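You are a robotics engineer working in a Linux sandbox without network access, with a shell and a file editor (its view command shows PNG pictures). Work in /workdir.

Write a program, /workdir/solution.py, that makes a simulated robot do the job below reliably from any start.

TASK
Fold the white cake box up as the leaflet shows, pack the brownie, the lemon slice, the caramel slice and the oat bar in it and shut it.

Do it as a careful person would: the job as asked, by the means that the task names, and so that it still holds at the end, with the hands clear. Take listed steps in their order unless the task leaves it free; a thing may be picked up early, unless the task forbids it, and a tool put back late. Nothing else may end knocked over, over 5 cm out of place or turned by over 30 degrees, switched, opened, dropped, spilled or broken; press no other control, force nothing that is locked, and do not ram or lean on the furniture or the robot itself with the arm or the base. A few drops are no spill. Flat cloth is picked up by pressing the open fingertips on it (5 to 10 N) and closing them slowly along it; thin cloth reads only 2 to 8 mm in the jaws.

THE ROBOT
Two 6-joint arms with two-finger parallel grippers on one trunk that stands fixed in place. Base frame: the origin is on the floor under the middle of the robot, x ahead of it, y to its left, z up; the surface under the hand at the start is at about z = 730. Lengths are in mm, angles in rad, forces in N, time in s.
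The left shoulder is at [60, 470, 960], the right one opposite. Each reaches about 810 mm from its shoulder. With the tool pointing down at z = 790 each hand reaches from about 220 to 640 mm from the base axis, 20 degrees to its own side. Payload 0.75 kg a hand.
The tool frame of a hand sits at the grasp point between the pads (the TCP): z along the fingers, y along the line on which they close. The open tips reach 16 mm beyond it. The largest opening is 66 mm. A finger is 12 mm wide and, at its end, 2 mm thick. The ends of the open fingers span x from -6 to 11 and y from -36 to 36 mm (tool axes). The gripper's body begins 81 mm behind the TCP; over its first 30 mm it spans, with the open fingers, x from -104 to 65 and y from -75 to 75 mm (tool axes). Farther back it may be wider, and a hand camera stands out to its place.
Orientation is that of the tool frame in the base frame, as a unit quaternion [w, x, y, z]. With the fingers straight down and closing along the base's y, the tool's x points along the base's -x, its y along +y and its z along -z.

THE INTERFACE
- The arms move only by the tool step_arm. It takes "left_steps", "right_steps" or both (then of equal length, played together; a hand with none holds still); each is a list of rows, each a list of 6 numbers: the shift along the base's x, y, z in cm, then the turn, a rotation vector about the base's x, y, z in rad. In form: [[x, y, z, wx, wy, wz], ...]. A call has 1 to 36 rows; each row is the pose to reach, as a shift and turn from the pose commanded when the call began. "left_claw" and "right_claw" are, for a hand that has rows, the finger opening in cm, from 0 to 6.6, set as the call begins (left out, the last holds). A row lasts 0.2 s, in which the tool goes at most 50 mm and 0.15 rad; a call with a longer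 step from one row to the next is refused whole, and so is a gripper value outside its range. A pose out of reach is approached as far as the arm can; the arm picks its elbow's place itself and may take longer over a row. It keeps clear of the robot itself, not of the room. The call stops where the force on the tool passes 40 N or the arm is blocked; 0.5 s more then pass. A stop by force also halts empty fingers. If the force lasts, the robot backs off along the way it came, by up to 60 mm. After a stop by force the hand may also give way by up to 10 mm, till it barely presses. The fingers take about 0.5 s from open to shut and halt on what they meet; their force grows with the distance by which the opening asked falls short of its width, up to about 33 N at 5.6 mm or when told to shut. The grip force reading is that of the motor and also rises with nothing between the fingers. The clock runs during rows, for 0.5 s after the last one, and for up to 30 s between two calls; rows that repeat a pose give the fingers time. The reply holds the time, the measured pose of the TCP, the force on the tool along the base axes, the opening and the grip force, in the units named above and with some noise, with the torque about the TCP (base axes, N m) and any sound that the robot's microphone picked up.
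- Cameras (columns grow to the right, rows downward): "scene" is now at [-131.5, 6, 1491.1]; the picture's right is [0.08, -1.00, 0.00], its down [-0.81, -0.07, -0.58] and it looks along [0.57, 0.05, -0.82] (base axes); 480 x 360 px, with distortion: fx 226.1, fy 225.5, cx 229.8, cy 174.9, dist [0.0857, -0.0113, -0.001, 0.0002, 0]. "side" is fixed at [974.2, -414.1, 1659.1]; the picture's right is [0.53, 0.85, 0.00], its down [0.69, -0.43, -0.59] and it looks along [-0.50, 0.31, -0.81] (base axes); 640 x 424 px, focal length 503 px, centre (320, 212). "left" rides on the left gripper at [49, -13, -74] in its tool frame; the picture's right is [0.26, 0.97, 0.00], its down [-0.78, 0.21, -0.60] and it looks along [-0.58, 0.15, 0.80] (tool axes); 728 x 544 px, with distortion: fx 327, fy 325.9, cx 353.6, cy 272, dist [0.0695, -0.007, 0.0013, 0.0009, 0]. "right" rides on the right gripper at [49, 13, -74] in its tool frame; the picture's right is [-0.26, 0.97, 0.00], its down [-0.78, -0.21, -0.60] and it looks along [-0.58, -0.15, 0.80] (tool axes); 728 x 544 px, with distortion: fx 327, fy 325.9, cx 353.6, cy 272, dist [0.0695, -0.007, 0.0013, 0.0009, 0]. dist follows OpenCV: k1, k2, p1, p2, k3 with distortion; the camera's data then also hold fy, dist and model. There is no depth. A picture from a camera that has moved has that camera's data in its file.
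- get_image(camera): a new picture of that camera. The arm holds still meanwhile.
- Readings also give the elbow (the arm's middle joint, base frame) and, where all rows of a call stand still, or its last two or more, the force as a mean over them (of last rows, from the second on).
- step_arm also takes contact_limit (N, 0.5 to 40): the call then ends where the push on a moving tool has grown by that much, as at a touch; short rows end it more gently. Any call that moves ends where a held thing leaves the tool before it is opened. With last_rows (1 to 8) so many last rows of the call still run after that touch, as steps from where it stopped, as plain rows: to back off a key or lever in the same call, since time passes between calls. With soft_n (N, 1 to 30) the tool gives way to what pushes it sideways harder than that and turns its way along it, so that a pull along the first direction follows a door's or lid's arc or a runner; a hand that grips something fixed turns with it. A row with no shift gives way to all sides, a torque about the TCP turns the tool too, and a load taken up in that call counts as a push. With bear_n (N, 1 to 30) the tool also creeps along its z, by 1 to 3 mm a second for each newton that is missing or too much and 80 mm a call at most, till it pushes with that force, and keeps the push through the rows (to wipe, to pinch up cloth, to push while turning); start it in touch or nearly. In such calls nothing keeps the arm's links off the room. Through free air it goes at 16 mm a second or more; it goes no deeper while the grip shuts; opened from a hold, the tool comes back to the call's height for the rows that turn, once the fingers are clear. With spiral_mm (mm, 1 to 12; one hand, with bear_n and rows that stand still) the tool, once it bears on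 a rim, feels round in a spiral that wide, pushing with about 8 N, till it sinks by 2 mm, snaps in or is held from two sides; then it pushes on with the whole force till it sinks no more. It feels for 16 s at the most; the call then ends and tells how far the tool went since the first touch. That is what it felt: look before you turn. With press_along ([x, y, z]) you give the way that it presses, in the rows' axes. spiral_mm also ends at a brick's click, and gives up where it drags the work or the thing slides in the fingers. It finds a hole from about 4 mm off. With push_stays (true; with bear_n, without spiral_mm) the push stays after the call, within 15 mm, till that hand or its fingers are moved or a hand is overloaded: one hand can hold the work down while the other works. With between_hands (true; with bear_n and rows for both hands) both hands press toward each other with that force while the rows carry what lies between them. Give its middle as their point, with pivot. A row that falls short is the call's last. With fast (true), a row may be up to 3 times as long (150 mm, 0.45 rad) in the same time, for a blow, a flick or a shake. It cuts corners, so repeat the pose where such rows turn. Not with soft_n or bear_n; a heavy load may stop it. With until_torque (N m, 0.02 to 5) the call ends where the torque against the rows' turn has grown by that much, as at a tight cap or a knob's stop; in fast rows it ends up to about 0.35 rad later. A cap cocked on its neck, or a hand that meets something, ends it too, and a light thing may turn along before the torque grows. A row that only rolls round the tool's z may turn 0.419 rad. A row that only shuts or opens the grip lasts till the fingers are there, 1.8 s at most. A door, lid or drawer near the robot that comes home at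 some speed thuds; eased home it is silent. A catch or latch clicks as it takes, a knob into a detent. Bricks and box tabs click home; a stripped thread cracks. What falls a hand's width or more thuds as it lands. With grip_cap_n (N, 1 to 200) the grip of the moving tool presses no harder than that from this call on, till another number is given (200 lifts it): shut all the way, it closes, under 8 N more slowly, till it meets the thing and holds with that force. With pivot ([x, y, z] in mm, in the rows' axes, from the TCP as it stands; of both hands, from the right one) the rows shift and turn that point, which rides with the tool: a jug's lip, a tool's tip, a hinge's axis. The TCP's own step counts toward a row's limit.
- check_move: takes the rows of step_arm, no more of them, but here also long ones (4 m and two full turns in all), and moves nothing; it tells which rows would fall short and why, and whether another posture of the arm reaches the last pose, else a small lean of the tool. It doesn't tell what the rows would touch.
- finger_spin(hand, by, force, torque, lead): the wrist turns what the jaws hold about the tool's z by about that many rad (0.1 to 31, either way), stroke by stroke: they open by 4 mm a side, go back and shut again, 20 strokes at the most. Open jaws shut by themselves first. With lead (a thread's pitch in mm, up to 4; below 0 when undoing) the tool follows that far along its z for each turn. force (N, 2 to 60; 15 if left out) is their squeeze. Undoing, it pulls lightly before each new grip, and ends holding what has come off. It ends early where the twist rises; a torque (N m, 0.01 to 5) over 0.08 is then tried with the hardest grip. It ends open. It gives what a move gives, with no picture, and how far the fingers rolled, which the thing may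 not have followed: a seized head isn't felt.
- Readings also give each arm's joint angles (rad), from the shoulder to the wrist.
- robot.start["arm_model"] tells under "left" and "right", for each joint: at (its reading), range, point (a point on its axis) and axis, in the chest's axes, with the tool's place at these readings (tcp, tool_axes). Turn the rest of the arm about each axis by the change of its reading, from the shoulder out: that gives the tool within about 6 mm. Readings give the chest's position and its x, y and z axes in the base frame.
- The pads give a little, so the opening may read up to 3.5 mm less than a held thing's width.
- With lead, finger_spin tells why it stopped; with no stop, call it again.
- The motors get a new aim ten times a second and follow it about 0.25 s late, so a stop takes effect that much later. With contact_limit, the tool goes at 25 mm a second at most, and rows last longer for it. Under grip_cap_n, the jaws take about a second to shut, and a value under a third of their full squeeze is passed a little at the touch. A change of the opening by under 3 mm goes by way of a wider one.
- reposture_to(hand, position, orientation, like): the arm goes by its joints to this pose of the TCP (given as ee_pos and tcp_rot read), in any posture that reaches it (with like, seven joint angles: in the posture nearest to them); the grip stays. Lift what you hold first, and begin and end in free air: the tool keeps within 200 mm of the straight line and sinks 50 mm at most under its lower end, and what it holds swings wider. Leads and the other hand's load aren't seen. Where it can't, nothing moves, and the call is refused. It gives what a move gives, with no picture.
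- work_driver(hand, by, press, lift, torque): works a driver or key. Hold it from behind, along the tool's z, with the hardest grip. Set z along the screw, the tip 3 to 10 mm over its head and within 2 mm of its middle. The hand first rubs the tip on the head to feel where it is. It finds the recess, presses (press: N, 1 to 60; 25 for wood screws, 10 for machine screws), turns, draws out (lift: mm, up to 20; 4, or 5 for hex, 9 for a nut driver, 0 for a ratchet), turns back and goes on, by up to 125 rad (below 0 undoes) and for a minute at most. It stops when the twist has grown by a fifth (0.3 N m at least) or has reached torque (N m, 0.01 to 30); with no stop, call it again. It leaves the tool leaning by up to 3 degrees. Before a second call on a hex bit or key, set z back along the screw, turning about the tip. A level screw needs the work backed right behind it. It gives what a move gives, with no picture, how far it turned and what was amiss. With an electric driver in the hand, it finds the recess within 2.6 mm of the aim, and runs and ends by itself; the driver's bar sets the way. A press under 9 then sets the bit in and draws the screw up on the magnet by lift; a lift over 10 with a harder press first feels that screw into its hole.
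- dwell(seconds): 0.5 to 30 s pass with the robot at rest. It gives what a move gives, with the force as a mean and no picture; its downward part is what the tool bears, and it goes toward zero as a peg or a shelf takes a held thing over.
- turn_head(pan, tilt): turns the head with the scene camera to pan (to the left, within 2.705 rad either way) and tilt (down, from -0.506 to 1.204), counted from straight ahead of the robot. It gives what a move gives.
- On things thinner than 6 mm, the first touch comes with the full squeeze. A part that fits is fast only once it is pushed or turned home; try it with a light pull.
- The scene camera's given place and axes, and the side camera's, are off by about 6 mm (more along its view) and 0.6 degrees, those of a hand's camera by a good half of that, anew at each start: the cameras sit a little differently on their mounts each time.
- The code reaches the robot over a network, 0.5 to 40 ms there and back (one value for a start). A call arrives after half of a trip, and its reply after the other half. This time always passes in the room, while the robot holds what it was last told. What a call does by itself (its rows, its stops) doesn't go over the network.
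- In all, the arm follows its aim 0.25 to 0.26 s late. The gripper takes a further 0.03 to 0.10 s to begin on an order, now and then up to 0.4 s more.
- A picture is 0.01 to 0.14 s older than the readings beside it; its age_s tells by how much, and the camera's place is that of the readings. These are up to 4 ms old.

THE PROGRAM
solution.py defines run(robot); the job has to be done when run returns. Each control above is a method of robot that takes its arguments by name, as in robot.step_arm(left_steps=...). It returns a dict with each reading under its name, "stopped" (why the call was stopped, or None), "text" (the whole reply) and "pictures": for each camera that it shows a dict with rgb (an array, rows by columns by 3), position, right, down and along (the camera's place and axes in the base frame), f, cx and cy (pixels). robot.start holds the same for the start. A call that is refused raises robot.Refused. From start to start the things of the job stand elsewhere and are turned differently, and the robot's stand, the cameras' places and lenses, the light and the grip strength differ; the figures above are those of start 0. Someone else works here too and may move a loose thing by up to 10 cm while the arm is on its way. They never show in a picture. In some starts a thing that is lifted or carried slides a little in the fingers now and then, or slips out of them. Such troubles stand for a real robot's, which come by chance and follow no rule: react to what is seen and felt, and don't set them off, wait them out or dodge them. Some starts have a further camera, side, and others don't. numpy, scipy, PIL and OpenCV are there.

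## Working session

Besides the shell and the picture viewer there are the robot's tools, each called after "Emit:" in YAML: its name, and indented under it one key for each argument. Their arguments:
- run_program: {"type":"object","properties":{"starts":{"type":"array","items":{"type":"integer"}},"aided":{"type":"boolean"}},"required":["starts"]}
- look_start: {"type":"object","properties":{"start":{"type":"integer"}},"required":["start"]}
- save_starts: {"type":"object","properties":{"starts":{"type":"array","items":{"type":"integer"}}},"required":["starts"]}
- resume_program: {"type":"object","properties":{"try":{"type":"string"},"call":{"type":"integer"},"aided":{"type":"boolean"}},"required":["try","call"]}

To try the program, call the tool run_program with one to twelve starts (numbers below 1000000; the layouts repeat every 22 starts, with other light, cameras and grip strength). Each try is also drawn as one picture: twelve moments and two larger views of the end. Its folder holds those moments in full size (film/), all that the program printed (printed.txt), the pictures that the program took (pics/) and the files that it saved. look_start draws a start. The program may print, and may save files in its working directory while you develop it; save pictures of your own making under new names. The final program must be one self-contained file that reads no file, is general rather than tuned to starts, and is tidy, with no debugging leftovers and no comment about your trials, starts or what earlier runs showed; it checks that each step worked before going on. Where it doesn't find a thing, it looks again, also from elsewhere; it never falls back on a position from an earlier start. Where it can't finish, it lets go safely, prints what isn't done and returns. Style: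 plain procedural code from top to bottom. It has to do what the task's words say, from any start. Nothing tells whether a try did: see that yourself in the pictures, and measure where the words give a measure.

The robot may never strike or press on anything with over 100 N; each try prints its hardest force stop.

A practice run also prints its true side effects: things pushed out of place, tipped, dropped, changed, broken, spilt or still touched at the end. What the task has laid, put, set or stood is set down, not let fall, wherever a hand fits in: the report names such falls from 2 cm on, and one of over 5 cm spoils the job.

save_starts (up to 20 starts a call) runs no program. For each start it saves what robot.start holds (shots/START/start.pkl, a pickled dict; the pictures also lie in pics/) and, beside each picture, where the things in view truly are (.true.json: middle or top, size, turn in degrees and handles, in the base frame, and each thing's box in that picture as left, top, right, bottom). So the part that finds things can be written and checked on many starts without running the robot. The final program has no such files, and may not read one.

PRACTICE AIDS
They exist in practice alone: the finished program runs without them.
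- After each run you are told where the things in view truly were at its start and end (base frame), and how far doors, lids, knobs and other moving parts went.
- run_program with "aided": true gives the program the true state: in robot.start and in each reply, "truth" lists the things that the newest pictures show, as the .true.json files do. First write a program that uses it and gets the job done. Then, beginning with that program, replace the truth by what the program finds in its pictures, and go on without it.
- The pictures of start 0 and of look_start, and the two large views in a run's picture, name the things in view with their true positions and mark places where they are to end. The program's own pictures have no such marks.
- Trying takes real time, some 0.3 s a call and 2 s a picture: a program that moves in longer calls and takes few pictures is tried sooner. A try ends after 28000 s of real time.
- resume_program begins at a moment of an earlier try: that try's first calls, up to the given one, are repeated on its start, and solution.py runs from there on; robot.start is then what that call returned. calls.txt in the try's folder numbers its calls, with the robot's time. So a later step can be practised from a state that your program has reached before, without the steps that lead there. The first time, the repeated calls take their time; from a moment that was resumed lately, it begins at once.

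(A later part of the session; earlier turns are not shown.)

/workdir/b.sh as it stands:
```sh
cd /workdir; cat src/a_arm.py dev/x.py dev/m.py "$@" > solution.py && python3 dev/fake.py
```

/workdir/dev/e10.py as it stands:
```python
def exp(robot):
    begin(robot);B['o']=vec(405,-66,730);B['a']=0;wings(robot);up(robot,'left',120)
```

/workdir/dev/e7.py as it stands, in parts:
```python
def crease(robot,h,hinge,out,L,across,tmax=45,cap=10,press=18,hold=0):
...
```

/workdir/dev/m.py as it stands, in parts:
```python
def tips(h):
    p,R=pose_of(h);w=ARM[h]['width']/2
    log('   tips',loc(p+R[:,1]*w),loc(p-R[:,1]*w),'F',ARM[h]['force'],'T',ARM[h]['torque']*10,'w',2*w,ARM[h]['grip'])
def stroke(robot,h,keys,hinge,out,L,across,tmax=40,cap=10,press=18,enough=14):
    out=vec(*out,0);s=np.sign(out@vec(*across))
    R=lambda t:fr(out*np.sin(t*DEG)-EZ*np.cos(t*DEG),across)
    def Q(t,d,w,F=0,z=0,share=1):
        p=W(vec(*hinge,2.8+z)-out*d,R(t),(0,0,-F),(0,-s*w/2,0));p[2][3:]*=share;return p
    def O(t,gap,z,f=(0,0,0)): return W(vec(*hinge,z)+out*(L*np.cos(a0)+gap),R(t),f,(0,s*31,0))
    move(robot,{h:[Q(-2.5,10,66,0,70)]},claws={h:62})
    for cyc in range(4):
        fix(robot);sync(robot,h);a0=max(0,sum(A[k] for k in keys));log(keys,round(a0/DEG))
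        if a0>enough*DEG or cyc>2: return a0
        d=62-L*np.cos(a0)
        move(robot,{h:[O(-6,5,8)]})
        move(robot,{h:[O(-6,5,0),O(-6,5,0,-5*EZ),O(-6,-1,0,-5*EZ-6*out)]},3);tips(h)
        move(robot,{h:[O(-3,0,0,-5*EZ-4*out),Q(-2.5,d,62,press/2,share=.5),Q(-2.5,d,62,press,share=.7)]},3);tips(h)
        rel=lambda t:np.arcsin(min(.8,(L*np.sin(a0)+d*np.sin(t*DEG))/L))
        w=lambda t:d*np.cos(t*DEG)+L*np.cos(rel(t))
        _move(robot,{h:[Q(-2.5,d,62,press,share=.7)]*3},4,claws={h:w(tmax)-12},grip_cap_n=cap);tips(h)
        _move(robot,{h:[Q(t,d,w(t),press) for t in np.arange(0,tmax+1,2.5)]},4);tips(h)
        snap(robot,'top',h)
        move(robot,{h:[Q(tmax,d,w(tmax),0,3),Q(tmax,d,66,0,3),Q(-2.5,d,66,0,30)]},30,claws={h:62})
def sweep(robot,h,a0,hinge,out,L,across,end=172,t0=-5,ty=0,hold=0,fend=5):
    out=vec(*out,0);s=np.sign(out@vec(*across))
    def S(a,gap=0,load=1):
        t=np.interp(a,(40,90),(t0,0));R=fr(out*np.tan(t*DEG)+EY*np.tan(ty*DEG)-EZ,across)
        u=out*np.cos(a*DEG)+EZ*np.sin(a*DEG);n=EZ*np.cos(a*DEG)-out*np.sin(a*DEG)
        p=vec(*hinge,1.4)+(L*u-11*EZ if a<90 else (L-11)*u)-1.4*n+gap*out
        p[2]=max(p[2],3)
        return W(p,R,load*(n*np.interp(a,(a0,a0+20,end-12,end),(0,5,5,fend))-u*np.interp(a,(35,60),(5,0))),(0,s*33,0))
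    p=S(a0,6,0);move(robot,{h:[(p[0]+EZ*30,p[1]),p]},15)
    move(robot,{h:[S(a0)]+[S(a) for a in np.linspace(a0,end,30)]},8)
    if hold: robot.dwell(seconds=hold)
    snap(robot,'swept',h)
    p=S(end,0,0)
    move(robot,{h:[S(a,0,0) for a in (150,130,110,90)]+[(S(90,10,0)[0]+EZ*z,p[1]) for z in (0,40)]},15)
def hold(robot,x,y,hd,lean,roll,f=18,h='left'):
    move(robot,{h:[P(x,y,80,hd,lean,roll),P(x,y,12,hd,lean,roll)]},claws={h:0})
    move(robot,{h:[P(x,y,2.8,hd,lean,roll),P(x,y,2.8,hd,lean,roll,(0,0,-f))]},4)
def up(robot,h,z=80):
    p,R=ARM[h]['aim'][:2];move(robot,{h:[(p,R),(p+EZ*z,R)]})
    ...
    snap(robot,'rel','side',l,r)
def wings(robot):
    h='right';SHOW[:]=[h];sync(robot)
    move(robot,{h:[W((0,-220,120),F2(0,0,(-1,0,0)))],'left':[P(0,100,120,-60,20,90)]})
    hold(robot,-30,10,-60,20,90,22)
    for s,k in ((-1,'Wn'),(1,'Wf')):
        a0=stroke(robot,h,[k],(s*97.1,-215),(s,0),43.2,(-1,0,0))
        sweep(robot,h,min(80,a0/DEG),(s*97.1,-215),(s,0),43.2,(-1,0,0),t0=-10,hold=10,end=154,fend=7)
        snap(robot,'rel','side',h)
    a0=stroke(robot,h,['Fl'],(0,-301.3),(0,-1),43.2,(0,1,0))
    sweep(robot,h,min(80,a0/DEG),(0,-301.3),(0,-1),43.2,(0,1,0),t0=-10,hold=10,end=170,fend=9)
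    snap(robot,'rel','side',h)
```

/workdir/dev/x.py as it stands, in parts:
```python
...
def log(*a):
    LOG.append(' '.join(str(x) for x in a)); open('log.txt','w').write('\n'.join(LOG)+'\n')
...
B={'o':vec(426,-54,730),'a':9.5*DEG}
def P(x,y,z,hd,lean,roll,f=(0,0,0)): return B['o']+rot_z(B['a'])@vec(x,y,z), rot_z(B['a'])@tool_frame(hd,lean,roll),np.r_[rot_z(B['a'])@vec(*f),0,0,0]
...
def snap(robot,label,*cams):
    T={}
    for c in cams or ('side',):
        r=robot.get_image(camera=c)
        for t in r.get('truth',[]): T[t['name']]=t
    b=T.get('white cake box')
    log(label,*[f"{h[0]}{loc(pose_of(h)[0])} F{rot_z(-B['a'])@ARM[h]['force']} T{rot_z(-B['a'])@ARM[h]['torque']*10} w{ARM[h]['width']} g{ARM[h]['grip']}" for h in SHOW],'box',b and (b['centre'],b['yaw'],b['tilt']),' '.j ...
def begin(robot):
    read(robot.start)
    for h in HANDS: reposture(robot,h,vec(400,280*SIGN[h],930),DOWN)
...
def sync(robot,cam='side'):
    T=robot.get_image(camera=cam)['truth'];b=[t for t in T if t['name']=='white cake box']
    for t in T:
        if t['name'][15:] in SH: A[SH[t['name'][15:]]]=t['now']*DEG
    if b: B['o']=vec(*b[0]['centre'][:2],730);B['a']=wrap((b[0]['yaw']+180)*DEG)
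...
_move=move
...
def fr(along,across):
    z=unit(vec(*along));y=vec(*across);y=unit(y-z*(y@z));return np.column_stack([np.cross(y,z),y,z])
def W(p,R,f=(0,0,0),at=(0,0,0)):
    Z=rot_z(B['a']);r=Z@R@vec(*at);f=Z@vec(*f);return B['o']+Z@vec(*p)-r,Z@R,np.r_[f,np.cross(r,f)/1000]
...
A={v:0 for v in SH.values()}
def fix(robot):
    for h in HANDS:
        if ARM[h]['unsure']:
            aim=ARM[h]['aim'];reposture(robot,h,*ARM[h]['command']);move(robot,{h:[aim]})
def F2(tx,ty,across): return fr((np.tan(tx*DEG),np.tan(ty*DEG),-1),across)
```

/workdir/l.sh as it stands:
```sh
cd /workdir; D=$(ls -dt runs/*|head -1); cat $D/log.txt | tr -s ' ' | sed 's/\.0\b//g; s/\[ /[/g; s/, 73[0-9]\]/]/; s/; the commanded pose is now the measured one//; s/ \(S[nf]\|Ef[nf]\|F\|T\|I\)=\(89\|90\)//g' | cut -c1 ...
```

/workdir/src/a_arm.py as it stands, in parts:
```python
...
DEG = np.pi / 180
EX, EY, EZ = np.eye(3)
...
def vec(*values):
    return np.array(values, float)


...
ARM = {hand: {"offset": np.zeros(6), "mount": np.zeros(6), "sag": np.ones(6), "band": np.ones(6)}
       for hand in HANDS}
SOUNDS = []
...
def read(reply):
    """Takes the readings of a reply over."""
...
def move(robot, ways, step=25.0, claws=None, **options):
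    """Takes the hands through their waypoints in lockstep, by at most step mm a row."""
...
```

View /workdir/pics/a.png

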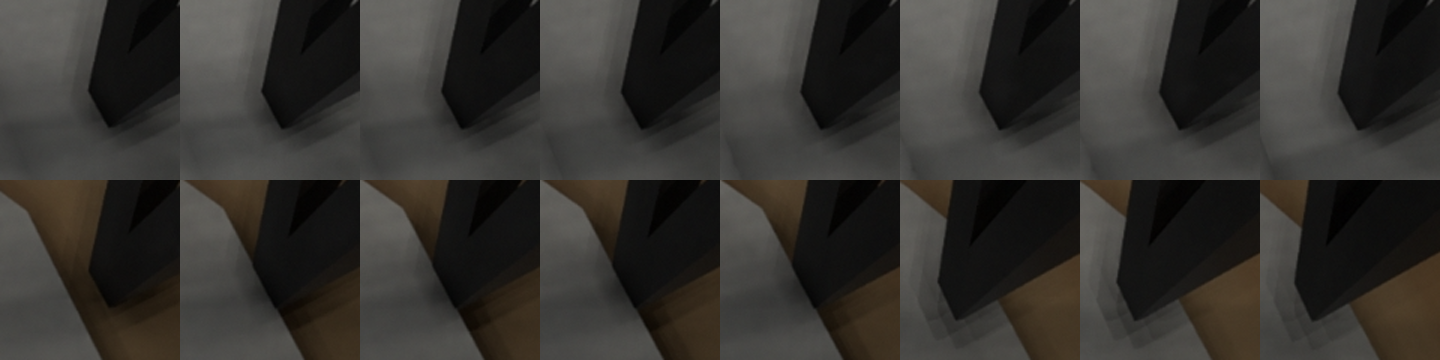

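```bash
cd /workdir && python3 - <<'E'
s=open('dev/m.py').read()
i=s.index('def stroke');j=s.index('def sweep')
s=s[:i]+'''def stroke(robot,h,keys,hinge,out,L,across,tmax=40,cap=15,press=22,enough=14,inward=4):
    out=vec(*out,0);s=np.sign(out@vec(*across))
    R=lambda t:fr(out*np.sin(t*DEG)-EZ*np.cos(t*DEG),across)
    def Q(t,d,w,F=0,z=0,share=1,i=0):
        p=W(vec(*hinge,2.8+z)-out*d,R(t),-F*EZ-i*out,(0,-s*w/2,0));p[2][3:]*=share;return p
    move(robot,{h:[Q(-2.5,10,66,0,70)]},claws={h:66})
    for cyc in range(4):
        fix(robot);sync(robot,h);a0=max(0,sum(A[k] for k in keys));log(keys,round(a0/DEG))
        if a0>enough*DEG or cyc>2: return a0
        d=62-L*np.cos(a0)
        move(robot,{h:[Q(-2.5,d,66,0,8)]})
        move(robot,{h:[Q(-2.5,d,66),Q(-2.5,d,66,press/2,share=0),Q(-2.5,d,66,press,share=.3)]},3);tips(h)
        rel=lambda t:np.arcsin(min(.8,(L*np.sin(a0)+d*np.sin(t*DEG))/L))
        w=lambda t:d*np.cos(t*DEG)+L*np.cos(rel(t))-1
        _move(robot,{h:[Q(-2.5,d,61,press,share=.3,i=inward)]*3},4,claws={h:w(tmax)-12},grip_cap_n=cap);tips(h)
        _move(robot,{h:[Q(t,d,w(t),press,i=inward) for t in np.arange(0,tmax+1,4)]},8);tips(h)
        snap(robot,'top',h)
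        move(robot,{h:[Q(tmax,d,w(tmax),0,3),Q(tmax,d,66,0,3),Q(-2.5,d,66,0,30)]},30,claws={h:66})
'''+s[j:]
open('dev/m.py','w').write(s)
E
./b.sh dev/e10.py
```

```text
dry ok 97 {'gap': (77, 4, ''), 'low': (25, 41)} []
```

Emit:
resume_program:
  try: "045_start13"
  call: 162
  aided: true

```text
start 13: the program ran to its end; ended at 281 s after 15 calls; force stops 1, the hardest at 44 N; side effects: bake box is still touched; bake box lid is still touched; picture: runs/050_start13/film.png
truly, at the start (base frame, mm): white cake box middle [426.0, -54.0, 731.0], turned -171.0 degrees; brownie middle [276.0, 260.0, 746.0], turned -93.0 degrees; white cake box inside top [426.0, -56.0, 733.0], turned -171.0 degrees; lemon slice middle [348.0, 259.0, 744.0], turned -98.0 degrees; caramel slice middle [420.0, 253.0, 745.0], turned -100.0 degrees; oat bar middle [491.0, 239.0, 745.0], turned -94.0 degrees; chimney biscuit middle [468.0, 478.0, 766.0], turned -90.0 degrees; white cake box right front ear middle [282.0, 36.0, 731.0], turned to -0.0 degrees (shut 90.0, open 0.0); white cake box right side middle [300.0, -75.0, 731.0], turned to 0.0 degrees (shut 90.0, open 0.0); forked tree biscuit middle [516.0, 478.0, 776.0], turned -90.0 degrees; forked tree biscuit middle [564.0, 478.0, 776.0], turned -90.0 degrees; white cake box front wall middle [407.0, 57.0, 731.0], turned to -0.0 degrees (shut 90.0, open 0.0); white cake box wall top middle [402.0, 85.0, 731.0], turned to -0.0 degrees (shut 90.0, open 0.0); snowman biscuit middle [516.0, 563.0, 775.0], turned -90.0 degrees; white cake box right back ear middle [319.0, -185.0, 731.0], turned to 0.0 degrees (shut 90.0, open 0.0); fence biscuit middle [468.0, 563.0, 760.0], turned -90.0 degrees
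truly, at the end (base frame, mm): white cake box middle [408.0, -65.0, 731.0], turned -178.0 degrees; brownie middle [276.0, 260.0, 746.0], turned -93.0 degrees; white cake box inside top [408.0, -67.0, 733.0], turned -178.0 degrees; lemon slice middle [348.0, 259.0, 744.0], turned -98.0 degrees; caramel slice middle [420.0, 253.0, 745.0], turned -100.0 degrees; oat bar middle [491.0, 239.0, 745.0], turned -94.0 degrees; white cake box right lid wing middle [301.0, -292.0, 740.0], turned to 26.7 degrees (shut 90.0, open 0.0); white cake box inner wall middle [405.0, 15.0, 757.0], turned to 89.4 degrees (shut 90.0, open 0.0); white cake box right side middle [306.0, -69.0, 757.0], turned to 89.2 degrees (shut 90.0, open 0.0); white cake box front wall middle [404.0, 22.0, 757.0], turned to 89.4 degrees (shut 90.0, open 0.0); white cake box right front ear middle [332.0, 16.0, 757.0], turned to 89.6 degrees (shut 90.0, open 0.0); white cake box wall top middle [405.0, 18.0, 783.0], turned to 89.8 degrees (shut 90.0, open 0.0); white cake box lid middle [415.0, -284.0, 732.0], turned to -0.0 degrees (shut 90.0, open 0.0); white cake box right back ear middle [336.0, -145.0, 757.0], turned to 102.5 degrees (shut 90.0, open 0.0); white cake box left side middle [509.0, -61.0, 757.0], turned to 89.2 degrees (shut 90.0, open 0.0); white cake box back wall middle [412.0, -177.0, 731.0], turned to 0.0 degrees (shut 90.0, open 0.0)
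truly, parts that move: white cake box right front ear turns from 90 (shut) to 0 (open) degrees: -0 at the start, -0 to 89.6 on the way, 89.6 at the end; white cake box right side turns from 90 (shut) to 0 (open) degrees: 0 at the start, 0 to 89.2 on the way, 89.2 at the end; white cake box front wall turns from 90 (shut) to 0 (open) degrees: -0 at the start, -0 to 89.4 on the way, 89.4 at the end; white cake box wall top turns from 90 (shut) to 0 (open) degrees: -0 at the start, -0 to 89.8 on the way, 89.8 at the end; white cake box right back ear turns from 90 (shut) to 0 (open) degrees: 0 at the start, 0 to 102.5 on the way, 102.5 at the end; white cake box inner wall turns from 90 (shut) to 0 (open) degrees: 89.4 at the start, 89.4 to 89.4 on the way, 89.4 at the end; white cake box left side turns from 90 (shut) to 0 (open) degrees: 89.2 at the start, 89.2 to 89.2 on the way, 89.2 at the end; white cake box left back ear turns from 90 (shut) to 0 (open) degrees: 102.2 at the start, 102.2 to 102.2 on the way, 102.2 at the end
```

```bash
cd /workdir && ./l.sh | tail -42
```

```text
['Wn'] 0
 tips [-143.8 -215.2 -0.1] [-78.5 -215.6 2.6] F [-4. -1.8 25.7] T [-0.8 -7.6 0.5] w 65.4 0.1
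 tips [-140.9 -215.4 0.1] [-78.3 -215.8 2.5] F [-11.1 -2.1 30. ] T [-2.1 -8.8 -5.1] w 62.7 14.1
 tips [-119.9 -216. 37.4] [-79.1 -215.7 3.8] F [-13.3 -2.8 32.4] T [-0.9 -0.8 -1.5] w 52.8 11.6
top r[-99.5 -215.9 20.6] F[-13.4 -2.3 32.4] T[-0.9 -0.8 -1.5] w52.8 g11.6 box ([408, -65], -178, 0) Ebn=102 Wn=61
FAIL stop
end r[-102.3 -215.5 23. ] F[-0.2 0.8 0.9] T[0.2 1.1 -0.5] w56.6 g0.2 box ([408, -65], -178, 0) Ebn=102 Wn=27 stopped in row 2 (right hand): the force on the tool passed its limit at 44 N (the readings are from after the stop)[]
177 281.0 s get_image
```

```bash
cd /workdir && python3 - <<'E'
s=open('dev/m.py').read()
s=s.replace("        move(robot,{h:[Q(tmax,d,w(tmax),0,3),Q(tmax,d,66,0,3),Q(-2.5,d,66,0,30)]},30,claws={h:66})","        move(robot,{h:[Q(tmax,d,w(tmax),0,2)]},claws={h:w(tmax)+2})\n        move(robot,{h:[Q(tmax,d,66,0,5),Q(-2.5,d,66,0,30)]},30,claws={h:66})").replace('press=22,enough=14,inward=4','press=20,enough=14,inward=2')
s+='''
def raiselid(robot):
    h='right';SHOW[:]=[h];sync(robot)
    def Q(a,t,dz=0):
        u=vec(0,-np.cos(a*DEG),np.sin(a*DEG));n=vec(0,np.sin(a*DEG),np.cos(a*DEG))
        return W(vec(95,-86.5,1.4)+150*u+(30+dz)*n,F2(0,t,(-1,0,0)))
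    move(robot,{h:[Q(0,25,50),Q(0,25)]},claws={h:40})
    move(robot,{h:[Q(0,25)]*3},claws={h:0},grip_cap_n=10);snap(robot,'pinch')
    _move(robot,{h:[Q(a,25-a*.65) for a in range(0,46,5)]});snap(robot,'45','side',h)
    _move(robot,{h:[Q(a,25-a*.65) for a in range(45,101,5)]});snap(robot,'100','side',h)
    robot.dwell(seconds=10)
    _move(robot,{h:[Q(a,25-a*.65) for a in range(100,59,-5)]});snap(robot,'60','side',h)
    _move(robot,{h:[Q(60,-14)]*2+[Q(60,-14,50)]},claws={h:30});snap(robot,'rel','side',h)
    up(robot,h,140)
'''
open('dev/m.py','w').write(s)
E
cat > dev/e10.py <<'E'
def exp(robot):
    begin(robot);B['o']=vec(405,-66,730);B['a']=0;wings(robot);raiselid(robot);up(robot,'left',120);snap(robot,'end')
E
./b.sh dev/e10.py
```

```text
right reach after 45 r[  99.4  56 [ 502. -156.  894.] [0.75, 1.11, 0.28, -0.35, 1.97, -0.88]
right reach after 100 r[ 47.1  57 [ 455. -150.  874.] [0.87, 1.23, 0.21, -0.55, 2.16, -0.85]
right reach after rel r[ 96.4  59 [ 504. -156.  958.] [0.7, 1.02, 0.21, -0.23, 2.03, -0.91]
dry ok 125 {'gap': (40, 112, '45 r[  99.4 '), 'low': (28, 44)} []
```

Emit:
resume_program:
  try: "045_start13"
  call: 162
  aided: true

```text
start 13: the program ran to its end; ended at 414 s after 85 calls; force stops 0; side effects: none; picture: runs/051_start13/film.png
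truly, at the start (base frame, mm): white cake box middle [426.0, -54.0, 731.0], turned -171.0 degrees; brownie middle [276.0, 260.0, 746.0], turned -93.0 degrees; white cake box inside top [426.0, -56.0, 733.0], turned -171.0 degrees; lemon slice middle [348.0, 259.0, 744.0], turned -98.0 degrees; caramel slice middle [420.0, 253.0, 745.0], turned -100.0 degrees; oat bar middle [491.0, 239.0, 745.0], turned -94.0 degrees; chimney biscuit middle [468.0, 478.0, 766.0], turned -90.0 degrees; white cake box right front ear middle [282.0, 36.0, 731.0], turned to -0.0 degrees (shut 90.0, open 0.0); white cake box right side middle [300.0, -75.0, 731.0], turned to 0.0 degrees (shut 90.0, open 0.0); forked tree biscuit middle [516.0, 478.0, 776.0], turned -90.0 degrees; forked tree biscuit middle [564.0, 478.0, 776.0], turned -90.0 degrees; white cake box front wall middle [407.0, 57.0, 731.0], turned to -0.0 degrees (shut 90.0, open 0.0); white cake box wall top middle [402.0, 85.0, 731.0], turned to -0.0 degrees (shut 90.0, open 0.0); snowman biscuit middle [516.0, 563.0, 775.0], turned -90.0 degrees; white cake box right back ear middle [319.0, -185.0, 731.0], turned to 0.0 degrees (shut 90.0, open 0.0); fence biscuit middle [468.0, 563.0, 760.0], turned -90.0 degrees
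truly, at the end (base frame, mm): white cake box middle [403.0, -69.0, 731.0], turned 178.0 degrees; brownie middle [276.0, 260.0, 746.0], turned -93.0 degrees; white cake box inside top [403.0, -70.0, 733.0], turned 178.0 degrees; lemon slice middle [348.0, 259.0, 744.0], turned -98.0 degrees; caramel slice middle [420.0, 253.0, 745.0], turned -100.0 degrees; oat bar middle [491.0, 239.0, 745.0], turned -94.0 degrees; white cake box wall top middle [406.0, 15.0, 783.0], turned to 89.5 degrees (shut 90.0, open 0.0); white cake box inner wall middle [406.0, 11.0, 758.0], turned to 89.7 degrees (shut 90.0, open 0.0); white cake box front wall middle [406.0, 18.0, 757.0], turned to 89.4 degrees (shut 90.0, open 0.0); white cake box right side middle [301.0, -66.0, 757.0], turned to 89.2 degrees (shut 90.0, open 0.0); white cake box right front ear middle [333.0, 17.0, 757.0], turned to 89.6 degrees (shut 90.0, open 0.0); white cake box right back ear middle [327.0, -143.0, 757.0], turned to 102.3 degrees (shut 90.0, open 0.0); white cake box left front ear middle [478.0, 12.0, 757.0], turned to 89.6 degrees (shut 90.0, open 0.0); white cake box left side middle [505.0, -72.0, 757.0], turned to 89.2 degrees (shut 90.0, open 0.0); white cake box left back ear middle [475.0, -148.0, 757.0], turned to 102.0 degrees (shut 90.0, open 0.0); white cake box back wall middle [400.0, -181.0, 731.0], turned to -0.0 degrees (shut 90.0, open 0.0)
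truly, parts that move: white cake box right front ear turns from 90 (shut) to 0 (open) degrees: -0 at the start, -0 to 89.6 on the way, 89.6 at the end; white cake box right side turns from 90 (shut) to 0 (open) degrees: 0 at the start, 0 to 89.2 on the way, 89.2 at the end; white cake box front wall turns from 90 (shut) to 0 (open) degrees: -0 at the start, -0 to 89.4 on the way, 89.4 at the end; white cake box wall top turns from 90 (shut) to 0 (open) degrees: -0 at the start, -0 to 89.8 on the way, 89.5 at the end; white cake box right back ear turns from 90 (shut) to 0 (open) degrees: 0 at the start, 0 to 102.5 on the way, 102.3 at the end; white cake box inner wall turns from 90 (shut) to 0 (open) degrees: 89.4 at the start, 89.4 to 89.7 on the way, 89.7 at the end; white cake box left side turns from 90 (shut) to 0 (open) degrees: 89.2 at the start, 89.2 to 89.2 on the way, 89.2 at the end; white cake box left back ear turns from 90 (shut) to 0 (open) degrees: 102.2 at the start, 102 to 102.2 on the way, 102 at the end
```

```bash
cd /workdir && ./l.sh | tail -42
```

```text
['Wn'] 0
 tips [-142.4 -214. -0. ] [-77.2 -214.3 3. ] F [0. -0.7 22.9] T [-0.2 6.2 1.6] w 65.2 0.1
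 tips [-141.1 -214.1 0.1] [-78.9 -214.4 2.6] F [-8.2 -2.4 24.6] T [-0.7 -7.5 -2. ] w 62.2 13.8
 tips [-122. -214.4 36.1] [-84.2 -214. 4.1] F [-12.8 -2.7 30.3] T [-1.3 -1.7 -0.3] w 49.6 12
top r[-103.1 -214.2 20.1] F[-12.9 -2.3 30.3] T[-1.4 -1.7 -0.3] w49.6 g12 box ([408, -65], -178, 0) Ebn=102 Wn=57
['Wn'] 26
swept r[-31.2 -214.8 16.7] F[-5.2 -1.2 7.3] T[-0.1 3. -0.9] w65.9 g0.1 box ([410, -63], -176, 0) Ebn=102 Wn=154
rel r[-75.3 -213.5 72.6] F[0.2 -0.9 -5.1] T[0.5 -0.4 0.3] w65.9 g0.1 box ([410, -63], -176, 0) Ebn=102 Wn=92
['Wf'] 0
 tips [79.6 -215.4 2.6] [145.3 -215.6 0. ] F [5.4 1.8 22.7] T [-2.2 9.2 0.9] w 65.8 0.1
 tips [79.6 -215.4 2.7] [138.3 -215.6 0.5] F [10.5 2.8 12.3] T [-1. 2.4 -1.7] w 58.7 13.9
 tips [81.1 -214.7 4. ] [112.6 -215.8 29.1] F [8.8 2.1 10.4] T [0.3 0.3 0.7] w 40.3 0
top r[96.9 -215.2 16.5] F[8.9 1.5 10.4] T[0.3 0.3 0.7] w40.3 g0 box ([410, -63], -176, 0) Ebn=102 Wf=5
['Wf'] 5
 tips [78. -215.4 2.8] [143.1 -215.4 -0.1] F [-4.8 -2.1 25. ] T [-1. -5.2 -1.5] w 65.1 0
 tips [80.4 -215.4 3. ] [136.3 -215.7 0.9] F [11.2 2. 9.3] T [-0.7 2.3 0.8] w 55.9 11.1
 tips [83.3 -218.8 4.3] [115.5 -219.9 30.6] F [11.5 1.3 7.6] T [0.5 -1.7 -1.5] w 41.6 0.2
top r[99.4 -219.3 17.4] F[11.6 0.5 7.6] T[0.4 -1.7 -1.5] w41.6 g0.2 box ([408, -65], -178, 0) Ebn=102 Wf=49
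['Wf'] 22
swept r[41.1 -220.2 18.3] F[10.3 0.7 9.4] T[-0.4 -2.1 0.1] w66.3 g0.1 box ([403, -69], 178, 0) Ebn=102 Wf=111
rel r[77.5 -216.2 73.5] F[-1.6 0.2 -3.6] T[0.5 -0.1 -0.3] w66.3 g0.1 box ([403, -70], 178, 0) Ebn=102 Wf=64
['Fl'] 0
 tips [0.4 -282.5 2.6] [0.6 -348.6 -0.2] F [-5.4 0.1 26.4] T [-6.1 2. -3.6] w 66.2 0
 tips [0.6 -284.3 2.4] [0.3 -343.7 -0.2] F [2.9 -2.5 21.6] T [3.1 1.6 1.5] w 59.4 14.4
 tips [1.2 -293.2 4. ] [0.3 -328.1 32.9] F [-3.7 -11.5 25.1] T [1.9 0.8 0.7] w 45.3 10.4
top r[0.7 -310.6 18.4] F[-3.3 -11.6 25.1] T[1.9 0.9 0.7] w45.3 g10.4 box ([403, -70], 178, 0) Ebn=102 Fl=51 Wn=91 Wf=64
['Fl'] 22
swept r[-0.1 -237. 7. ] F[-3.4 -4.2 8.9] T[-3. 1.8 0.8] w65.9 g0 box ([403, -69], 178, 0) Ebn=102 Fl=172 Wn=91 Wf=64
rel r[-0.4 -280.6 72.9] F[-1.5 1.1 -3.4] T[0.2 -0.9 -0.3] w65.9 g0.2 box ([403, -69], 178, 0) Ebn=102 Fl=103
pinch r[105. -238. 39.9] F[6.7 -0.8 9.7] T[0.2 -1.6 0.8] w27.1 g3.5 box ([403, -69], 178, 0) Ebn=102 Fl=103 Wf=58
45 r[94.1 -170.8 127.3] F[-6.6 -5.4 -0.3] T[0.5 0. 0.8] w0 g3.1 box ([403, -69], 178, 0) Ebn=102 Ebf=102 Wf=64
100 r[49.3 -84.3 135. ] F[1.3 2.5 0.7] T[-0.2 1.5 0.1] w0 g3 box ([403, -69], 178, 0) Ebn=102 Ebf=102 Wf=64
60 r[95.7 -137.2 146.8] F[10. 8.2 -0.6] T[-0.6 -0. -0.7] w0 g3.1 box ([403, -69], 178, 0) Ebn=102 Ebf=102 Wf=64
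rel r[93.4 -92.4 171.1] F[-9.7 -10.2 -1.6] T[-0.1 -0.8 1. ] w30 g0.1 box ([403, -69], 178, 0) Ebn=102 Ebf=102 Wf=64
end r[74.1 -110.1 300.5] F[7.8 7.3 1.2] T[-0.1 0.9 -0.3] w30 g0.1 box ([403, -69], 178, 0) Ebn=102 Ebf=102
247 413.5 s get_image
```

```bash
cd /workdir && python3 - <<'E'
s=open('dev/m.py').read()
i=s.index('def wings');j=s.index('def raiselid')
s=s[:i]+'''def crease(robot,h,key,hinge,out,L,across,goal,over,T=40,cap=14,press=20):
    out=vec(*out,0);s=np.sign(out@vec(*across))
    R=lambda t:fr(out*np.sin(t*DEG)-EZ*np.cos(t*DEG),across)
    def Q(t,d,w,F=0,z=0,share=1):
        p=W(vec(*hinge,2.8+z)-out*d,R(t),-F*EZ,(0,-s*w/2,0));p[2][3:]*=share;return p
    move(robot,{h:[Q(-2.5,20,66,0,70)]},claws={h:66})
    for cyc in range(7):
        fix(robot);sync(robot,h);a0=max(0,A[key]);log(key,round(a0/DEG),B['o'],round(B['a']/DEG))
        if a0>goal*DEG or cyc>5: return a0
        d=min(42,62-L*np.cos(a0))
        move(robot,{h:[Q(-2.5,d,66,0,L*np.sin(a0)+10),Q(-2.5,d,66,0,8)]})
        move(robot,{h:[Q(-2.5,d,66),Q(-2.5,d,66,press/2,share=0),Q(-2.5,d,66,press,share=.3)] if a0<.1 else [Q(0,d,66),Q(0,d,66,press/2),Q(0,d,66,press)]},3)
        rel=lambda t:np.arcsin(min(max(.8,np.sin(a0)),(L*np.sin(a0)+d*np.sin(t*DEG))/L))
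        w=lambda t:d*np.cos(t*DEG)+L*np.cos(rel(t))-1
        if a0<40*DEG:
            _move(robot,{h:[Q(-2.5*(a0<.1),d,61,press,share=.2 if a0<.1 else 1)]*3+[Q(t,d,w(t),press) for t in np.arange(0,T+1,4)]},8,claws={h:w(T)-6},grip_cap_n=cap);tips(h)
        else:
            _move(robot,{h:[Q(t,d,66,press) for t in np.arange(0,T+1,5)]},8);tips(h)
        w1=ARM[h]['width']
        if rel(T)>42*DEG:
            a=over*DEG;we=(d*np.sin(a)+1.4*np.cos(a)+.7)/np.sin(a-T*DEG)
            if d<20: we=d*np.cos(T*DEG)
            for w1 in np.linspace(w1,we,2+int((w1-we)/8))[1:]:
                _move(robot,{h:[Q(T,d,w1,press)]},claws={h:w1-1},grip_cap_n=cap)
            tips(h)
            if d>=20: robot.dwell(seconds=10)
        sync(robot,h);log('  top',round(A[key]/DEG),*SOUNDS);SOUNDS.clear()
        move(robot,{h:[Q(T,d,w1+4,2)]},claws={h:w1+4})
        move(robot,{h:[Q(T,d,66,0,5),Q(20,30,66,0,40),Q(-2.5,25,66,0,60)]},12,claws={h:66})
def wings(robot):
    h='right';SHOW[:]=[h];sync(robot)
    move(robot,{h:[W((0,-220,120),F2(0,0,(-1,0,0)))]})
    crease(robot,h,'Fl',(0,-301.3),(0,-1),43.2,(0,1,0),98,170)
    for s,k in ((-1,'Wn'),(1,'Wf')): crease(robot,h,k,(s*97.1,-235),(s,0),43.2,(-1,0,0),88,157)
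    move(robot,{'left':[P(0,100,120,-60,20,90)]})
    hold(robot,-30,30,-70,20,90,10)
'''+s[j:]
s=s.replace("W(vec(95,-86.5,1.4)+150*u+(30+dz)*n,F2(0,t,(-1,0,0)))","W(vec(-95,-86.5,1.4)+150*u+(30+dz)*n,F2(0,t,(-1,0,0)))").replace("hold(robot,-30,30,-70,20,90,10)","hold(robot,20,40,-60,25,90,10)").replace('range(45,101,5)','range(45,86,5)').replace('range(100,59,-5)','range(85,49,-5)').replace("[Q(60,-14)]*2+[Q(60,-14,50)]","[Q(50,-8)]*2+[Q(50,-8,50)]")
open('dev/m.py','w').write(s)
E
./b.sh dev/e10.py
```

```text
dry ok 159 {'gap': (18, 146, '45 r[ -91.3 '), 'low': (30, 96)} []
```

Emit:
resume_program:
  try: "045_start13"
  call: 162
  aided: true

```text
start 13: the program ran to its end; ended at 522 s after 149 calls; force stops 2, the hardest at 46 N; side effects: bake box roll is still touched; picture: runs/052_start13/film.png
truly, at the start (base frame, mm): white cake box middle [426.0, -54.0, 731.0], turned -171.0 degrees; brownie middle [276.0, 260.0, 746.0], turned -93.0 degrees; white cake box inside top [426.0, -56.0, 733.0], turned -171.0 degrees; lemon slice middle [348.0, 259.0, 744.0], turned -98.0 degrees; caramel slice middle [420.0, 253.0, 745.0], turned -100.0 degrees; oat bar middle [491.0, 239.0, 745.0], turned -94.0 degrees; chimney biscuit middle [468.0, 478.0, 766.0], turned -90.0 degrees; white cake box right front ear middle [282.0, 36.0, 731.0], turned to -0.0 degrees (shut 90.0, open 0.0); white cake box right side middle [300.0, -75.0, 731.0], turned to 0.0 degrees (shut 90.0, open 0.0); forked tree biscuit middle [516.0, 478.0, 776.0], turned -90.0 degrees; forked tree biscuit middle [564.0, 478.0, 776.0], turned -90.0 degrees; white cake box front wall middle [407.0, 57.0, 731.0], turned to -0.0 degrees (shut 90.0, open 0.0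); white cake box wall top middle [402.0, 85.0, 731.0], turned to -0.0 degrees (shut 90.0, open 0.0); snowman biscuit middle [516.0, 563.0, 775.0], turned -90.0 degrees; white cake box right back ear middle [319.0, -185.0, 731.0], turned to 0.0 degrees (shut 90.0, open 0.0); fence biscuit middle [468.0, 563.0, 760.0], turned -90.0 degrees
truly, at the end (base frame, mm): white cake box middle [396.0, 17.0, 732.0], turned 165.0 degrees; brownie middle [276.0, 260.0, 746.0], turned -93.0 degrees; white cake box inside top [395.0, 16.0, 733.0], turned 165.0 degrees; lemon slice middle [348.0, 259.0, 744.0], turned -98.0 degrees; caramel slice middle [420.0, 253.0, 745.0], turned -100.0 degrees; oat bar middle [491.0, 239.0, 745.0], turned -94.0 degrees; white cake box inner wall middle [416.0, 94.0, 757.0], turned to 89.6 degrees (shut 90.0, open 0.0); white cake box front wall middle [418.0, 101.0, 757.0], turned to 89.9 degrees (shut 90.0, open 0.0); white cake box wall top middle [417.0, 98.0, 782.0], turned to 89.9 degrees (shut 90.0, open 0.0); white cake box right lid wing middle [245.0, -173.0, 751.0], turned to 91.6 degrees (shut 90.0, open 0.0); white cake box left side middle [494.0, -9.0, 757.0], turned to 89.2 degrees (shut 90.0, open 0.0); white cake box right front ear middle [347.0, 116.0, 757.0], turned to 90.1 degrees (shut 90.0, open 0.0); white cake box lid flap middle [319.0, -269.0, 752.0], turned to 103.1 degrees (shut 90.0, open 0.0); white cake box lid middle [339.0, -195.0, 732.0], turned to 0.0 degrees (shut 90.0, open 0.0); white cake box left back ear middle [447.0, -77.0, 757.0], turned to 101.4 degrees (shut 90.0, open 0.0); white cake box right side middle [297.0, 44.0, 757.0], turned to 89.2 degrees (shut 90.0, open 0.0)
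truly, parts that move: white cake box right front ear turns from 90 (shut) to 0 (open) degrees: -0 at the start, -0 to 90.1 on the way, 90.1 at the end; white cake box right side turns from 90 (shut) to 0 (open) degrees: 0 at the start, 0 to 89.2 on the way, 89.2 at the end; white cake box front wall turns from 90 (shut) to 0 (open) degrees: -0 at the start, -0 to 89.9 on the way, 89.9 at the end; white cake box wall top turns from 90 (shut) to 0 (open) degrees: -0 at the start, -0 to 89.9 on the way, 89.9 at the end; white cake box right back ear turns from 90 (shut) to 0 (open) degrees: 0 at the start, 0 to 102.5 on the way, 101.2 at the end; white cake box inner wall turns from 90 (shut) to 0 (open) degrees: 89.4 at the start, 89.4 to 89.8 on the way, 89.6 at the end; white cake box left side turns from 90 (shut) to 0 (open) degrees: 89.2 at the start, 89.2 to 89.2 on the way, 89.2 at the end; white cake box left back ear turns from 90 (shut) to 0 (open) degrees: 102.2 at the start, 101.4 to 102.2 on the way, 101.4 at the end
```

```bash
cd /workdir && ./l.sh | tail -52
```

```text
Fl 0 [408. -65. 730.] 2
 tips [1.3 -289.5 3.9] [0.5 -328.2 36.2] F [-4.8 -6.7 27.4] T [3. 1.1 1.3] w 50.4 5.1
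 top 57
Fl 26 [408. -66. 730.] 2
 tips [1.6 -286.7 3.7] [0.7 -317.4 29. ] F [-4.3 -7.9 27.8] T [0.5 0.2 0.2] w 39.8 8.5
 tips [2.5 -285.8 3.6] [2.5 -286.5 4.1] F [-2.6 -8.4 29.8] T [-4.8 2.2 0.3] w 0.9 0.1
 top 34 stopped in row 1 (right hand): the held thing left the tool[] stopped in row 1 (right hand): the force on the tool passed its limit at 40 N (the readings are from after the stop); the commanded pose is now the measured one[] stopped in row 1 (right hand): the force on the tool passed its lim
Fl 34 [416. -22. 730.] 2
 tips [0.1 -275.7 3.6] [-0.4 -303.9 26.1] F [-3.4 -5.1 25.6] T [4. 1.3 1.6] w 36.1 0
 tips [-0.2 -277.3 3.8] [-0.4 -285.2 10.3] F [-7.9 -9.4 32.6] T [-0.7 0.4 0.3] w 10.2 14.5
 top 155
Fl 92 [422. -13. 730.] 1
 tips [0.4 -259.5 3.7] [-0.4 -307.9 42.6] F [-3.7 -4.9 28. ] T [5.3 1.8 0.3] w 62.1 0
 tips [-0.1 -261.9 3.6] [-0.2 -266.4 7.3] F [-4.9 -8.6 28.8] T [-0.5 1.1 2.2] w 5.9 0.2
 top 172
Fl 104 [424. -5. 730.] 1
Wn 1 [424. -5. 730.] 1
 tips [-122.1 -234.1 36.8] [-83.3 -233.5 3.9] F [-10.3 -3.2 28.8] T [-1.4 -2.7 -1.2] w 50.8 9.9
 top 59
Wn 26 [425. -4. 730.] 2
 tips [-102. -234.6 25.8] [-74.7 -234.2 3.7] F [-5.7 -1.1 25.6] T [-1.1 -3.9 -0.9] w 35.2 0.1
 tips [-83.7 -234.5 10. ] [-76.2 -234.4 3.7] F [-12.5 -5.2 33.1] T [0.6 0.6 -2.6] w 9.8 4.6
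 top 154
Wn 92 [435. -2. 730.] 2
Wf 1 [435. -2. 730.] 2
 tips [79.9 -233.8 4.3] [116. -234.6 34. ] F [6.6 3. 9.5] T [0.8 -0.1 1.1] w 46.7 0.2
 top 7
Wf 7 [432. -2. 730.] -1
 tips [79. -238.3 3.7] [113.6 -239.2 32.3] F [2. 0.7 16.9] T [-0.2 1.8 -0.2] w 44.9 0
 top 19
Wf 19 [413. 5. 730.] -5
 tips [80.1 -236.8 3.7] [110.1 -237.7 28.3] F [4.2 -0.3 18.2] T [-0.1 -0.7 0.4] w 38.8 0.1
 top 27
Wf 27 [406. 9. 730.] -9
 tips [78.7 -237.1 3.8] [107.3 -238.4 27.1] F [7.3 1. 22.2] T [1.3 2.6 -1.5] w 36.9 0.1
 tips [79.7 -237. 4.5] [105.3 -238.5 26.8] F [12.5 1.1 26.2] T [-1.3 1.5 1.4] w 34 11.1
 top 71
Wf 41 [392. 19. 730.] -15
 tips [66.2 -234. 3.6] [115.2 -235.2 43.4] F [-1.8 0.2 28.9] T [0.2 6.2 -0.3] w 63.1 0.1
 tips [69.6 -235.6 3.9] [75.8 -235.7 9. ] F [4.3 0. 23.9] T [-0.4 -0.3 2.3] w 8 0.1
 top 41
Wf 41 [393. 18. 730.] -15
 tips [65.2 -234.6 3.7] [114.2 -235.8 43.5] F [-0.7 -0.2 26.5] T [0.2 5.9 -0.4] w 63.1 0.1
 tips [70. -236. 3.8] [75.7 -236.1 8.5] F [2.4 2.1 24.2] T [-2.8 -1. -0.3] w 7.4 0
 top 41
Wf 41 [395. 17. 730.] -15
FAIL stop
end r[-95. -237.3 66.7] F[1.2 0.9 2.5] T[-0.7 1. 0.4] w40.4 g0 box ([396, 17], 165, 0) Ebf=101 Fl=103 Wn=92 None["right hand out of reach, approached as far as the arm can: row 11 (row 11: the arm would meet the robot's body; short by 20 mm and 0 rad)"]
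311 521.7 s get_image
```

```bash
cd /workdir && python3 - <<'E'
s=open('dev/m.py').read()
i=s.index('def crease');j=s.index('def raiselid')
s=s[:i]+'''def wings(robot):
    h='right';SHOW[:]=[h];sync(robot)
    move(robot,{h:[W((0,-220,120),F2(0,0,(-1,0,0)))],'left':[P(0,30,120,-70,38,90)]})
    hold(robot,-20,-55,-70,38,90,20)
    for s,k in ((-1,'Wn'),(1,'Wf')):
        a0=stroke(robot,h,[k],(s*97.1,-235),(s,0),43.2,(-1,0,0))
        sweep(robot,h,min(80,a0/DEG),(s*97.1,-205),(s,0),43.2,(-1,0,0),t0=-10,hold=10,end=157,fend=7)
        snap(robot,'rel',h)
    a0=stroke(robot,h,['Fl'],(0,-301.3),(0,-1),43.2,(0,1,0))
    sweep(robot,h,min(80,a0/DEG),(0,-301.3),(0,-1),43.2,(0,1,0),t0=-10,hold=10,end=170,fend=9)
    snap(robot,'rel',h)
    up(robot,'left',100);hold(robot,20,30,-60,20,90,12)
'''+s[j:]
open('dev/m.py','w').write(s)
E
./b.sh dev/e10.py
```

```text
dry ok 125 {'gap': (10, 116, '100 r[-93.4 '), 'low': (2, 5)} []
```

Emit:
resume_program:
  try: "045_start13"
  call: 162
  aided: true

```text
start 13: the program ran to its end; ended at 281 s after 15 calls; force stops 1, the hardest at 42 N; side effects: bake box is still touched; bake box lid is still touched; picture: runs/053_start13/film.png
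truly, at the start (base frame, mm): white cake box middle [426.0, -54.0, 731.0], turned -171.0 degrees; brownie middle [276.0, 260.0, 746.0], turned -93.0 degrees; white cake box inside top [426.0, -56.0, 733.0], turned -171.0 degrees; lemon slice middle [348.0, 259.0, 744.0], turned -98.0 degrees; caramel slice middle [420.0, 253.0, 745.0], turned -100.0 degrees; oat bar middle [491.0, 239.0, 745.0], turned -94.0 degrees; chimney biscuit middle [468.0, 478.0, 766.0], turned -90.0 degrees; white cake box right front ear middle [282.0, 36.0, 731.0], turned to -0.0 degrees (shut 90.0, open 0.0); white cake box right side middle [300.0, -75.0, 731.0], turned to 0.0 degrees (shut 90.0, open 0.0); forked tree biscuit middle [516.0, 478.0, 776.0], turned -90.0 degrees; forked tree biscuit middle [564.0, 478.0, 776.0], turned -90.0 degrees; white cake box front wall middle [407.0, 57.0, 731.0], turned to -0.0 degrees (shut 90.0, open 0.0); white cake box wall top middle [402.0, 85.0, 731.0], turned to -0.0 degrees (shut 90.0, open 0.0); snowman biscuit middle [516.0, 563.0, 775.0], turned -90.0 degrees; white cake box right back ear middle [319.0, -185.0, 731.0], turned to 0.0 degrees (shut 90.0, open 0.0); fence biscuit middle [468.0, 563.0, 760.0], turned -90.0 degrees
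truly, at the end (base frame, mm): white cake box middle [408.0, -65.0, 731.0], turned -178.0 degrees; brownie middle [276.0, 260.0, 746.0], turned -93.0 degrees; white cake box inside top [408.0, -67.0, 733.0], turned -178.0 degrees; lemon slice middle [348.0, 259.0, 744.0], turned -98.0 degrees; caramel slice middle [420.0, 253.0, 745.0], turned -100.0 degrees; oat bar middle [491.0, 239.0, 745.0], turned -94.0 degrees; white cake box right lid wing middle [301.0, -292.0, 740.0], turned to 25.9 degrees (shut 90.0, open 0.0); white cake box right back ear middle [337.0, -145.0, 757.0], turned to 102.5 degrees (shut 90.0, open 0.0); white cake box back wall middle [412.0, -177.0, 731.0], turned to 0.0 degrees (shut 90.0, open 0.0); white cake box right side middle [306.0, -69.0, 757.0], turned to 89.2 degrees (shut 90.0, open 0.0); white cake box left back ear middle [484.0, -139.0, 757.0], turned to 102.1 degrees (shut 90.0, open 0.0); white cake box lid middle [416.0, -284.0, 731.0], turned to -0.0 degrees (shut 90.0, open 0.0); white cake box inner wall middle [405.0, 15.0, 757.0], turned to 89.4 degrees (shut 90.0, open 0.0); white cake box left side middle [509.0, -61.0, 757.0], turned to 89.2 degrees (shut 90.0, open 0.0); white cake box front wall middle [404.0, 22.0, 757.0], turned to 89.4 degrees (shut 90.0, open 0.0); white cake box wall top middle [404.0, 19.0, 783.0], turned to 89.8 degrees (shut 90.0, open 0.0)
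truly, parts that move: white cake box right front ear turns from 90 (shut) to 0 (open) degrees: -0 at the start, -0 to 89.6 on the way, 89.6 at the end; white cake box right side turns from 90 (shut) to 0 (open) degrees: 0 at the start, 0 to 89.2 on the way, 89.2 at the end; white cake box front wall turns from 90 (shut) to 0 (open) degrees: -0 at the start, -0 to 89.4 on the way, 89.4 at the end; white cake box wall top turns from 90 (shut) to 0 (open) degrees: -0 at the start, -0 to 89.8 on the way, 89.8 at the end; white cake box right back ear turns from 90 (shut) to 0 (open) degrees: 0 at the start, 0 to 102.5 on the way, 102.5 at the end; white cake box inner wall turns from 90 (shut) to 0 (open) degrees: 89.4 at the start, 89.4 to 89.4 on the way, 89.4 at the end; white cake box left side turns from 90 (shut) to 0 (open) degrees: 89.2 at the start, 89.2 to 89.2 on the way, 89.2 at the end; white cake box left back ear turns from 90 (shut) to 0 (open) degrees: 102.2 at the start, 102.1 to 102.2 on the way, 102.1 at the end
```

```bash
cd /workdir && ./l.sh | tail -52
```

```text
['Wn'] 0
 tips [-143.7 -234.8 -0.2] [-78.9 -235. 2.5] F [-4.5 -1.3 25.8] T [-1.8 -7.5 0.4] w 64.8 0
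 tips [-140.9 -235.1 0.1] [-78.6 -235.2 2.5] F [-8.7 -2.4 27.1] T [-0.9 -8.2 -2.1] w 62.4 14.3
 tips [-122.5 -235.5 35.9] [-85.4 -235. 4.1] F [-11.9 -2.3 29.1] T [-1.5 -1.7 0.2] w 48.8 11
top r[-103.9 -235.2 20. ] F[-12. -1.9 29.1] T[-1.6 -1.6 0.2] w48.8 g11 box ([408, -65], -178, 0) Ebn=102 Ebf=102 Wn=57
FAIL stop
end r[-106.2 -235.1 21.7] F[1.1 -1.1 1.7] T[0.4 -1. -0.2] w52.6 g0 box ([408, -65], -178, 0) Ebn=102 Ebf=102 Wn=26 stopped in row 1 (right hand): the force on the tool passed its limit at 42 N (the readings are from after the stop)[]
177 281.1 s get_image
```

```bash
cd /workdir && python3 - <<'E'
s=open('dev/m.py').read()
s=s.replace("Q(t,d,w(t),press,i=inward) for t","Q(t,d,w(t),np.interp(t,(12,40),(press+2,9)),i=inward) for t")
open('dev/m.py','w').write(s)
E
./b.sh dev/e10.py
```

```text
dry ok 125 {'gap': (10, 116, '100 r[-93.4 '), 'low': (2, 5)} []
```

Emit:
resume_program:
  try: "045_start13"
  call: 162
  aided: true

```text
start 13: the program ran to its end; ended at 418 s after 85 calls; force stops 0; side effects: none; picture: runs/054_start13/film.png
truly, at the start (base frame, mm): white cake box middle [426.0, -54.0, 731.0], turned -171.0 degrees; brownie middle [276.0, 260.0, 746.0], turned -93.0 degrees; white cake box inside top [426.0, -56.0, 733.0], turned -171.0 degrees; lemon slice middle [348.0, 259.0, 744.0], turned -98.0 degrees; caramel slice middle [420.0, 253.0, 745.0], turned -100.0 degrees; oat bar middle [491.0, 239.0, 745.0], turned -94.0 degrees; chimney biscuit middle [468.0, 478.0, 766.0], turned -90.0 degrees; white cake box right front ear middle [282.0, 36.0, 731.0], turned to -0.0 degrees (shut 90.0, open 0.0); white cake box right side middle [300.0, -75.0, 731.0], turned to 0.0 degrees (shut 90.0, open 0.0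); forked tree biscuit middle [516.0, 478.0, 776.0], turned -90.0 degrees; forked tree biscuit middle [564.0, 478.0, 776.0], turned -90.0 degrees; white cake box front wall middle [407.0, 57.0, 731.0], turned to -0.0 degrees (shut 90.0, open 0.0); white cake box wall top middle [402.0, 85.0, 731.0], turned to -0.0 degrees (shut 90.0, open 0.0); snowman biscuit middle [516.0, 563.0, 775.0], turned -90.0 degrees; white cake box right back ear middle [319.0, -185.0, 731.0], turned to 0.0 degrees (shut 90.0, open 0.0); fence biscuit middle [468.0, 563.0, 760.0], turned -90.0 degrees
truly, at the end (base frame, mm): white cake box middle [404.0, -61.0, 731.0], turned -180.0 degrees; brownie middle [276.0, 260.0, 746.0], turned -93.0 degrees; white cake box inside top [404.0, -63.0, 733.0], turned -180.0 degrees; lemon slice middle [348.0, 259.0, 744.0], turned -98.0 degrees; caramel slice middle [420.0, 253.0, 745.0], turned -100.0 degrees; oat bar middle [491.0, 239.0, 745.0], turned -94.0 degrees; white cake box wall top middle [404.0, 23.0, 783.0], turned to 89.5 degrees (shut 90.0, open 0.0); white cake box inner wall middle [404.0, 19.0, 758.0], turned to 89.7 degrees (shut 90.0, open 0.0); white cake box front wall middle [404.0, 26.0, 757.0], turned to 89.4 degrees (shut 90.0, open 0.0); white cake box left side middle [506.0, -61.0, 757.0], turned to 89.2 degrees (shut 90.0, open 0.0); white cake box right front ear middle [331.0, 22.0, 757.0], turned to 89.6 degrees (shut 90.0, open 0.0); white cake box right side middle [302.0, -61.0, 757.0], turned to 89.2 degrees (shut 90.0, open 0.0); white cake box left back ear middle [478.0, -138.0, 757.0], turned to 101.9 degrees (shut 90.0, open 0.0); white cake box right back ear middle [330.0, -138.0, 757.0], turned to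 102.2 degrees (shut 90.0, open 0.0); white cake box back wall middle [404.0, -171.0, 743.0], turned to 26.3 degrees (shut 90.0, open 0.0); white cake box lid middle [405.0, -268.0, 788.0], turned to -1.8 degrees (shut 90.0, open 0.0)
truly, parts that move: white cake box right front ear turns from 90 (shut) to 0 (open) degrees: -0 at the start, -0 to 89.6 on the way, 89.6 at the end; white cake box right side turns from 90 (shut) to 0 (open) degrees: 0 at the start, 0 to 89.2 on the way, 89.2 at the end; white cake box front wall turns from 90 (shut) to 0 (open) degrees: -0 at the start, -0 to 89.5 on the way, 89.4 at the end; white cake box wall top turns from 90 (shut) to 0 (open) degrees: -0 at the start, -0 to 89.8 on the way, 89.5 at the end; white cake box right back ear turns from 90 (shut) to 0 (open) degrees: 0 at the start, 0 to 102.5 on the way, 102.2 at the end; white cake box inner wall turns from 90 (shut) to 0 (open) degrees: 89.4 at the start, 89.4 to 89.7 on the way, 89.7 at the end; white cake box left side turns from 90 (shut) to 0 (open) degrees: 89.2 at the start, 89.2 to 89.2 on the way, 89.2 at the end; white cake box left back ear turns from 90 (shut) to 0 (open) degrees: 102.2 at the start, 101.9 to 102.2 on the way, 101.9 at the end
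```

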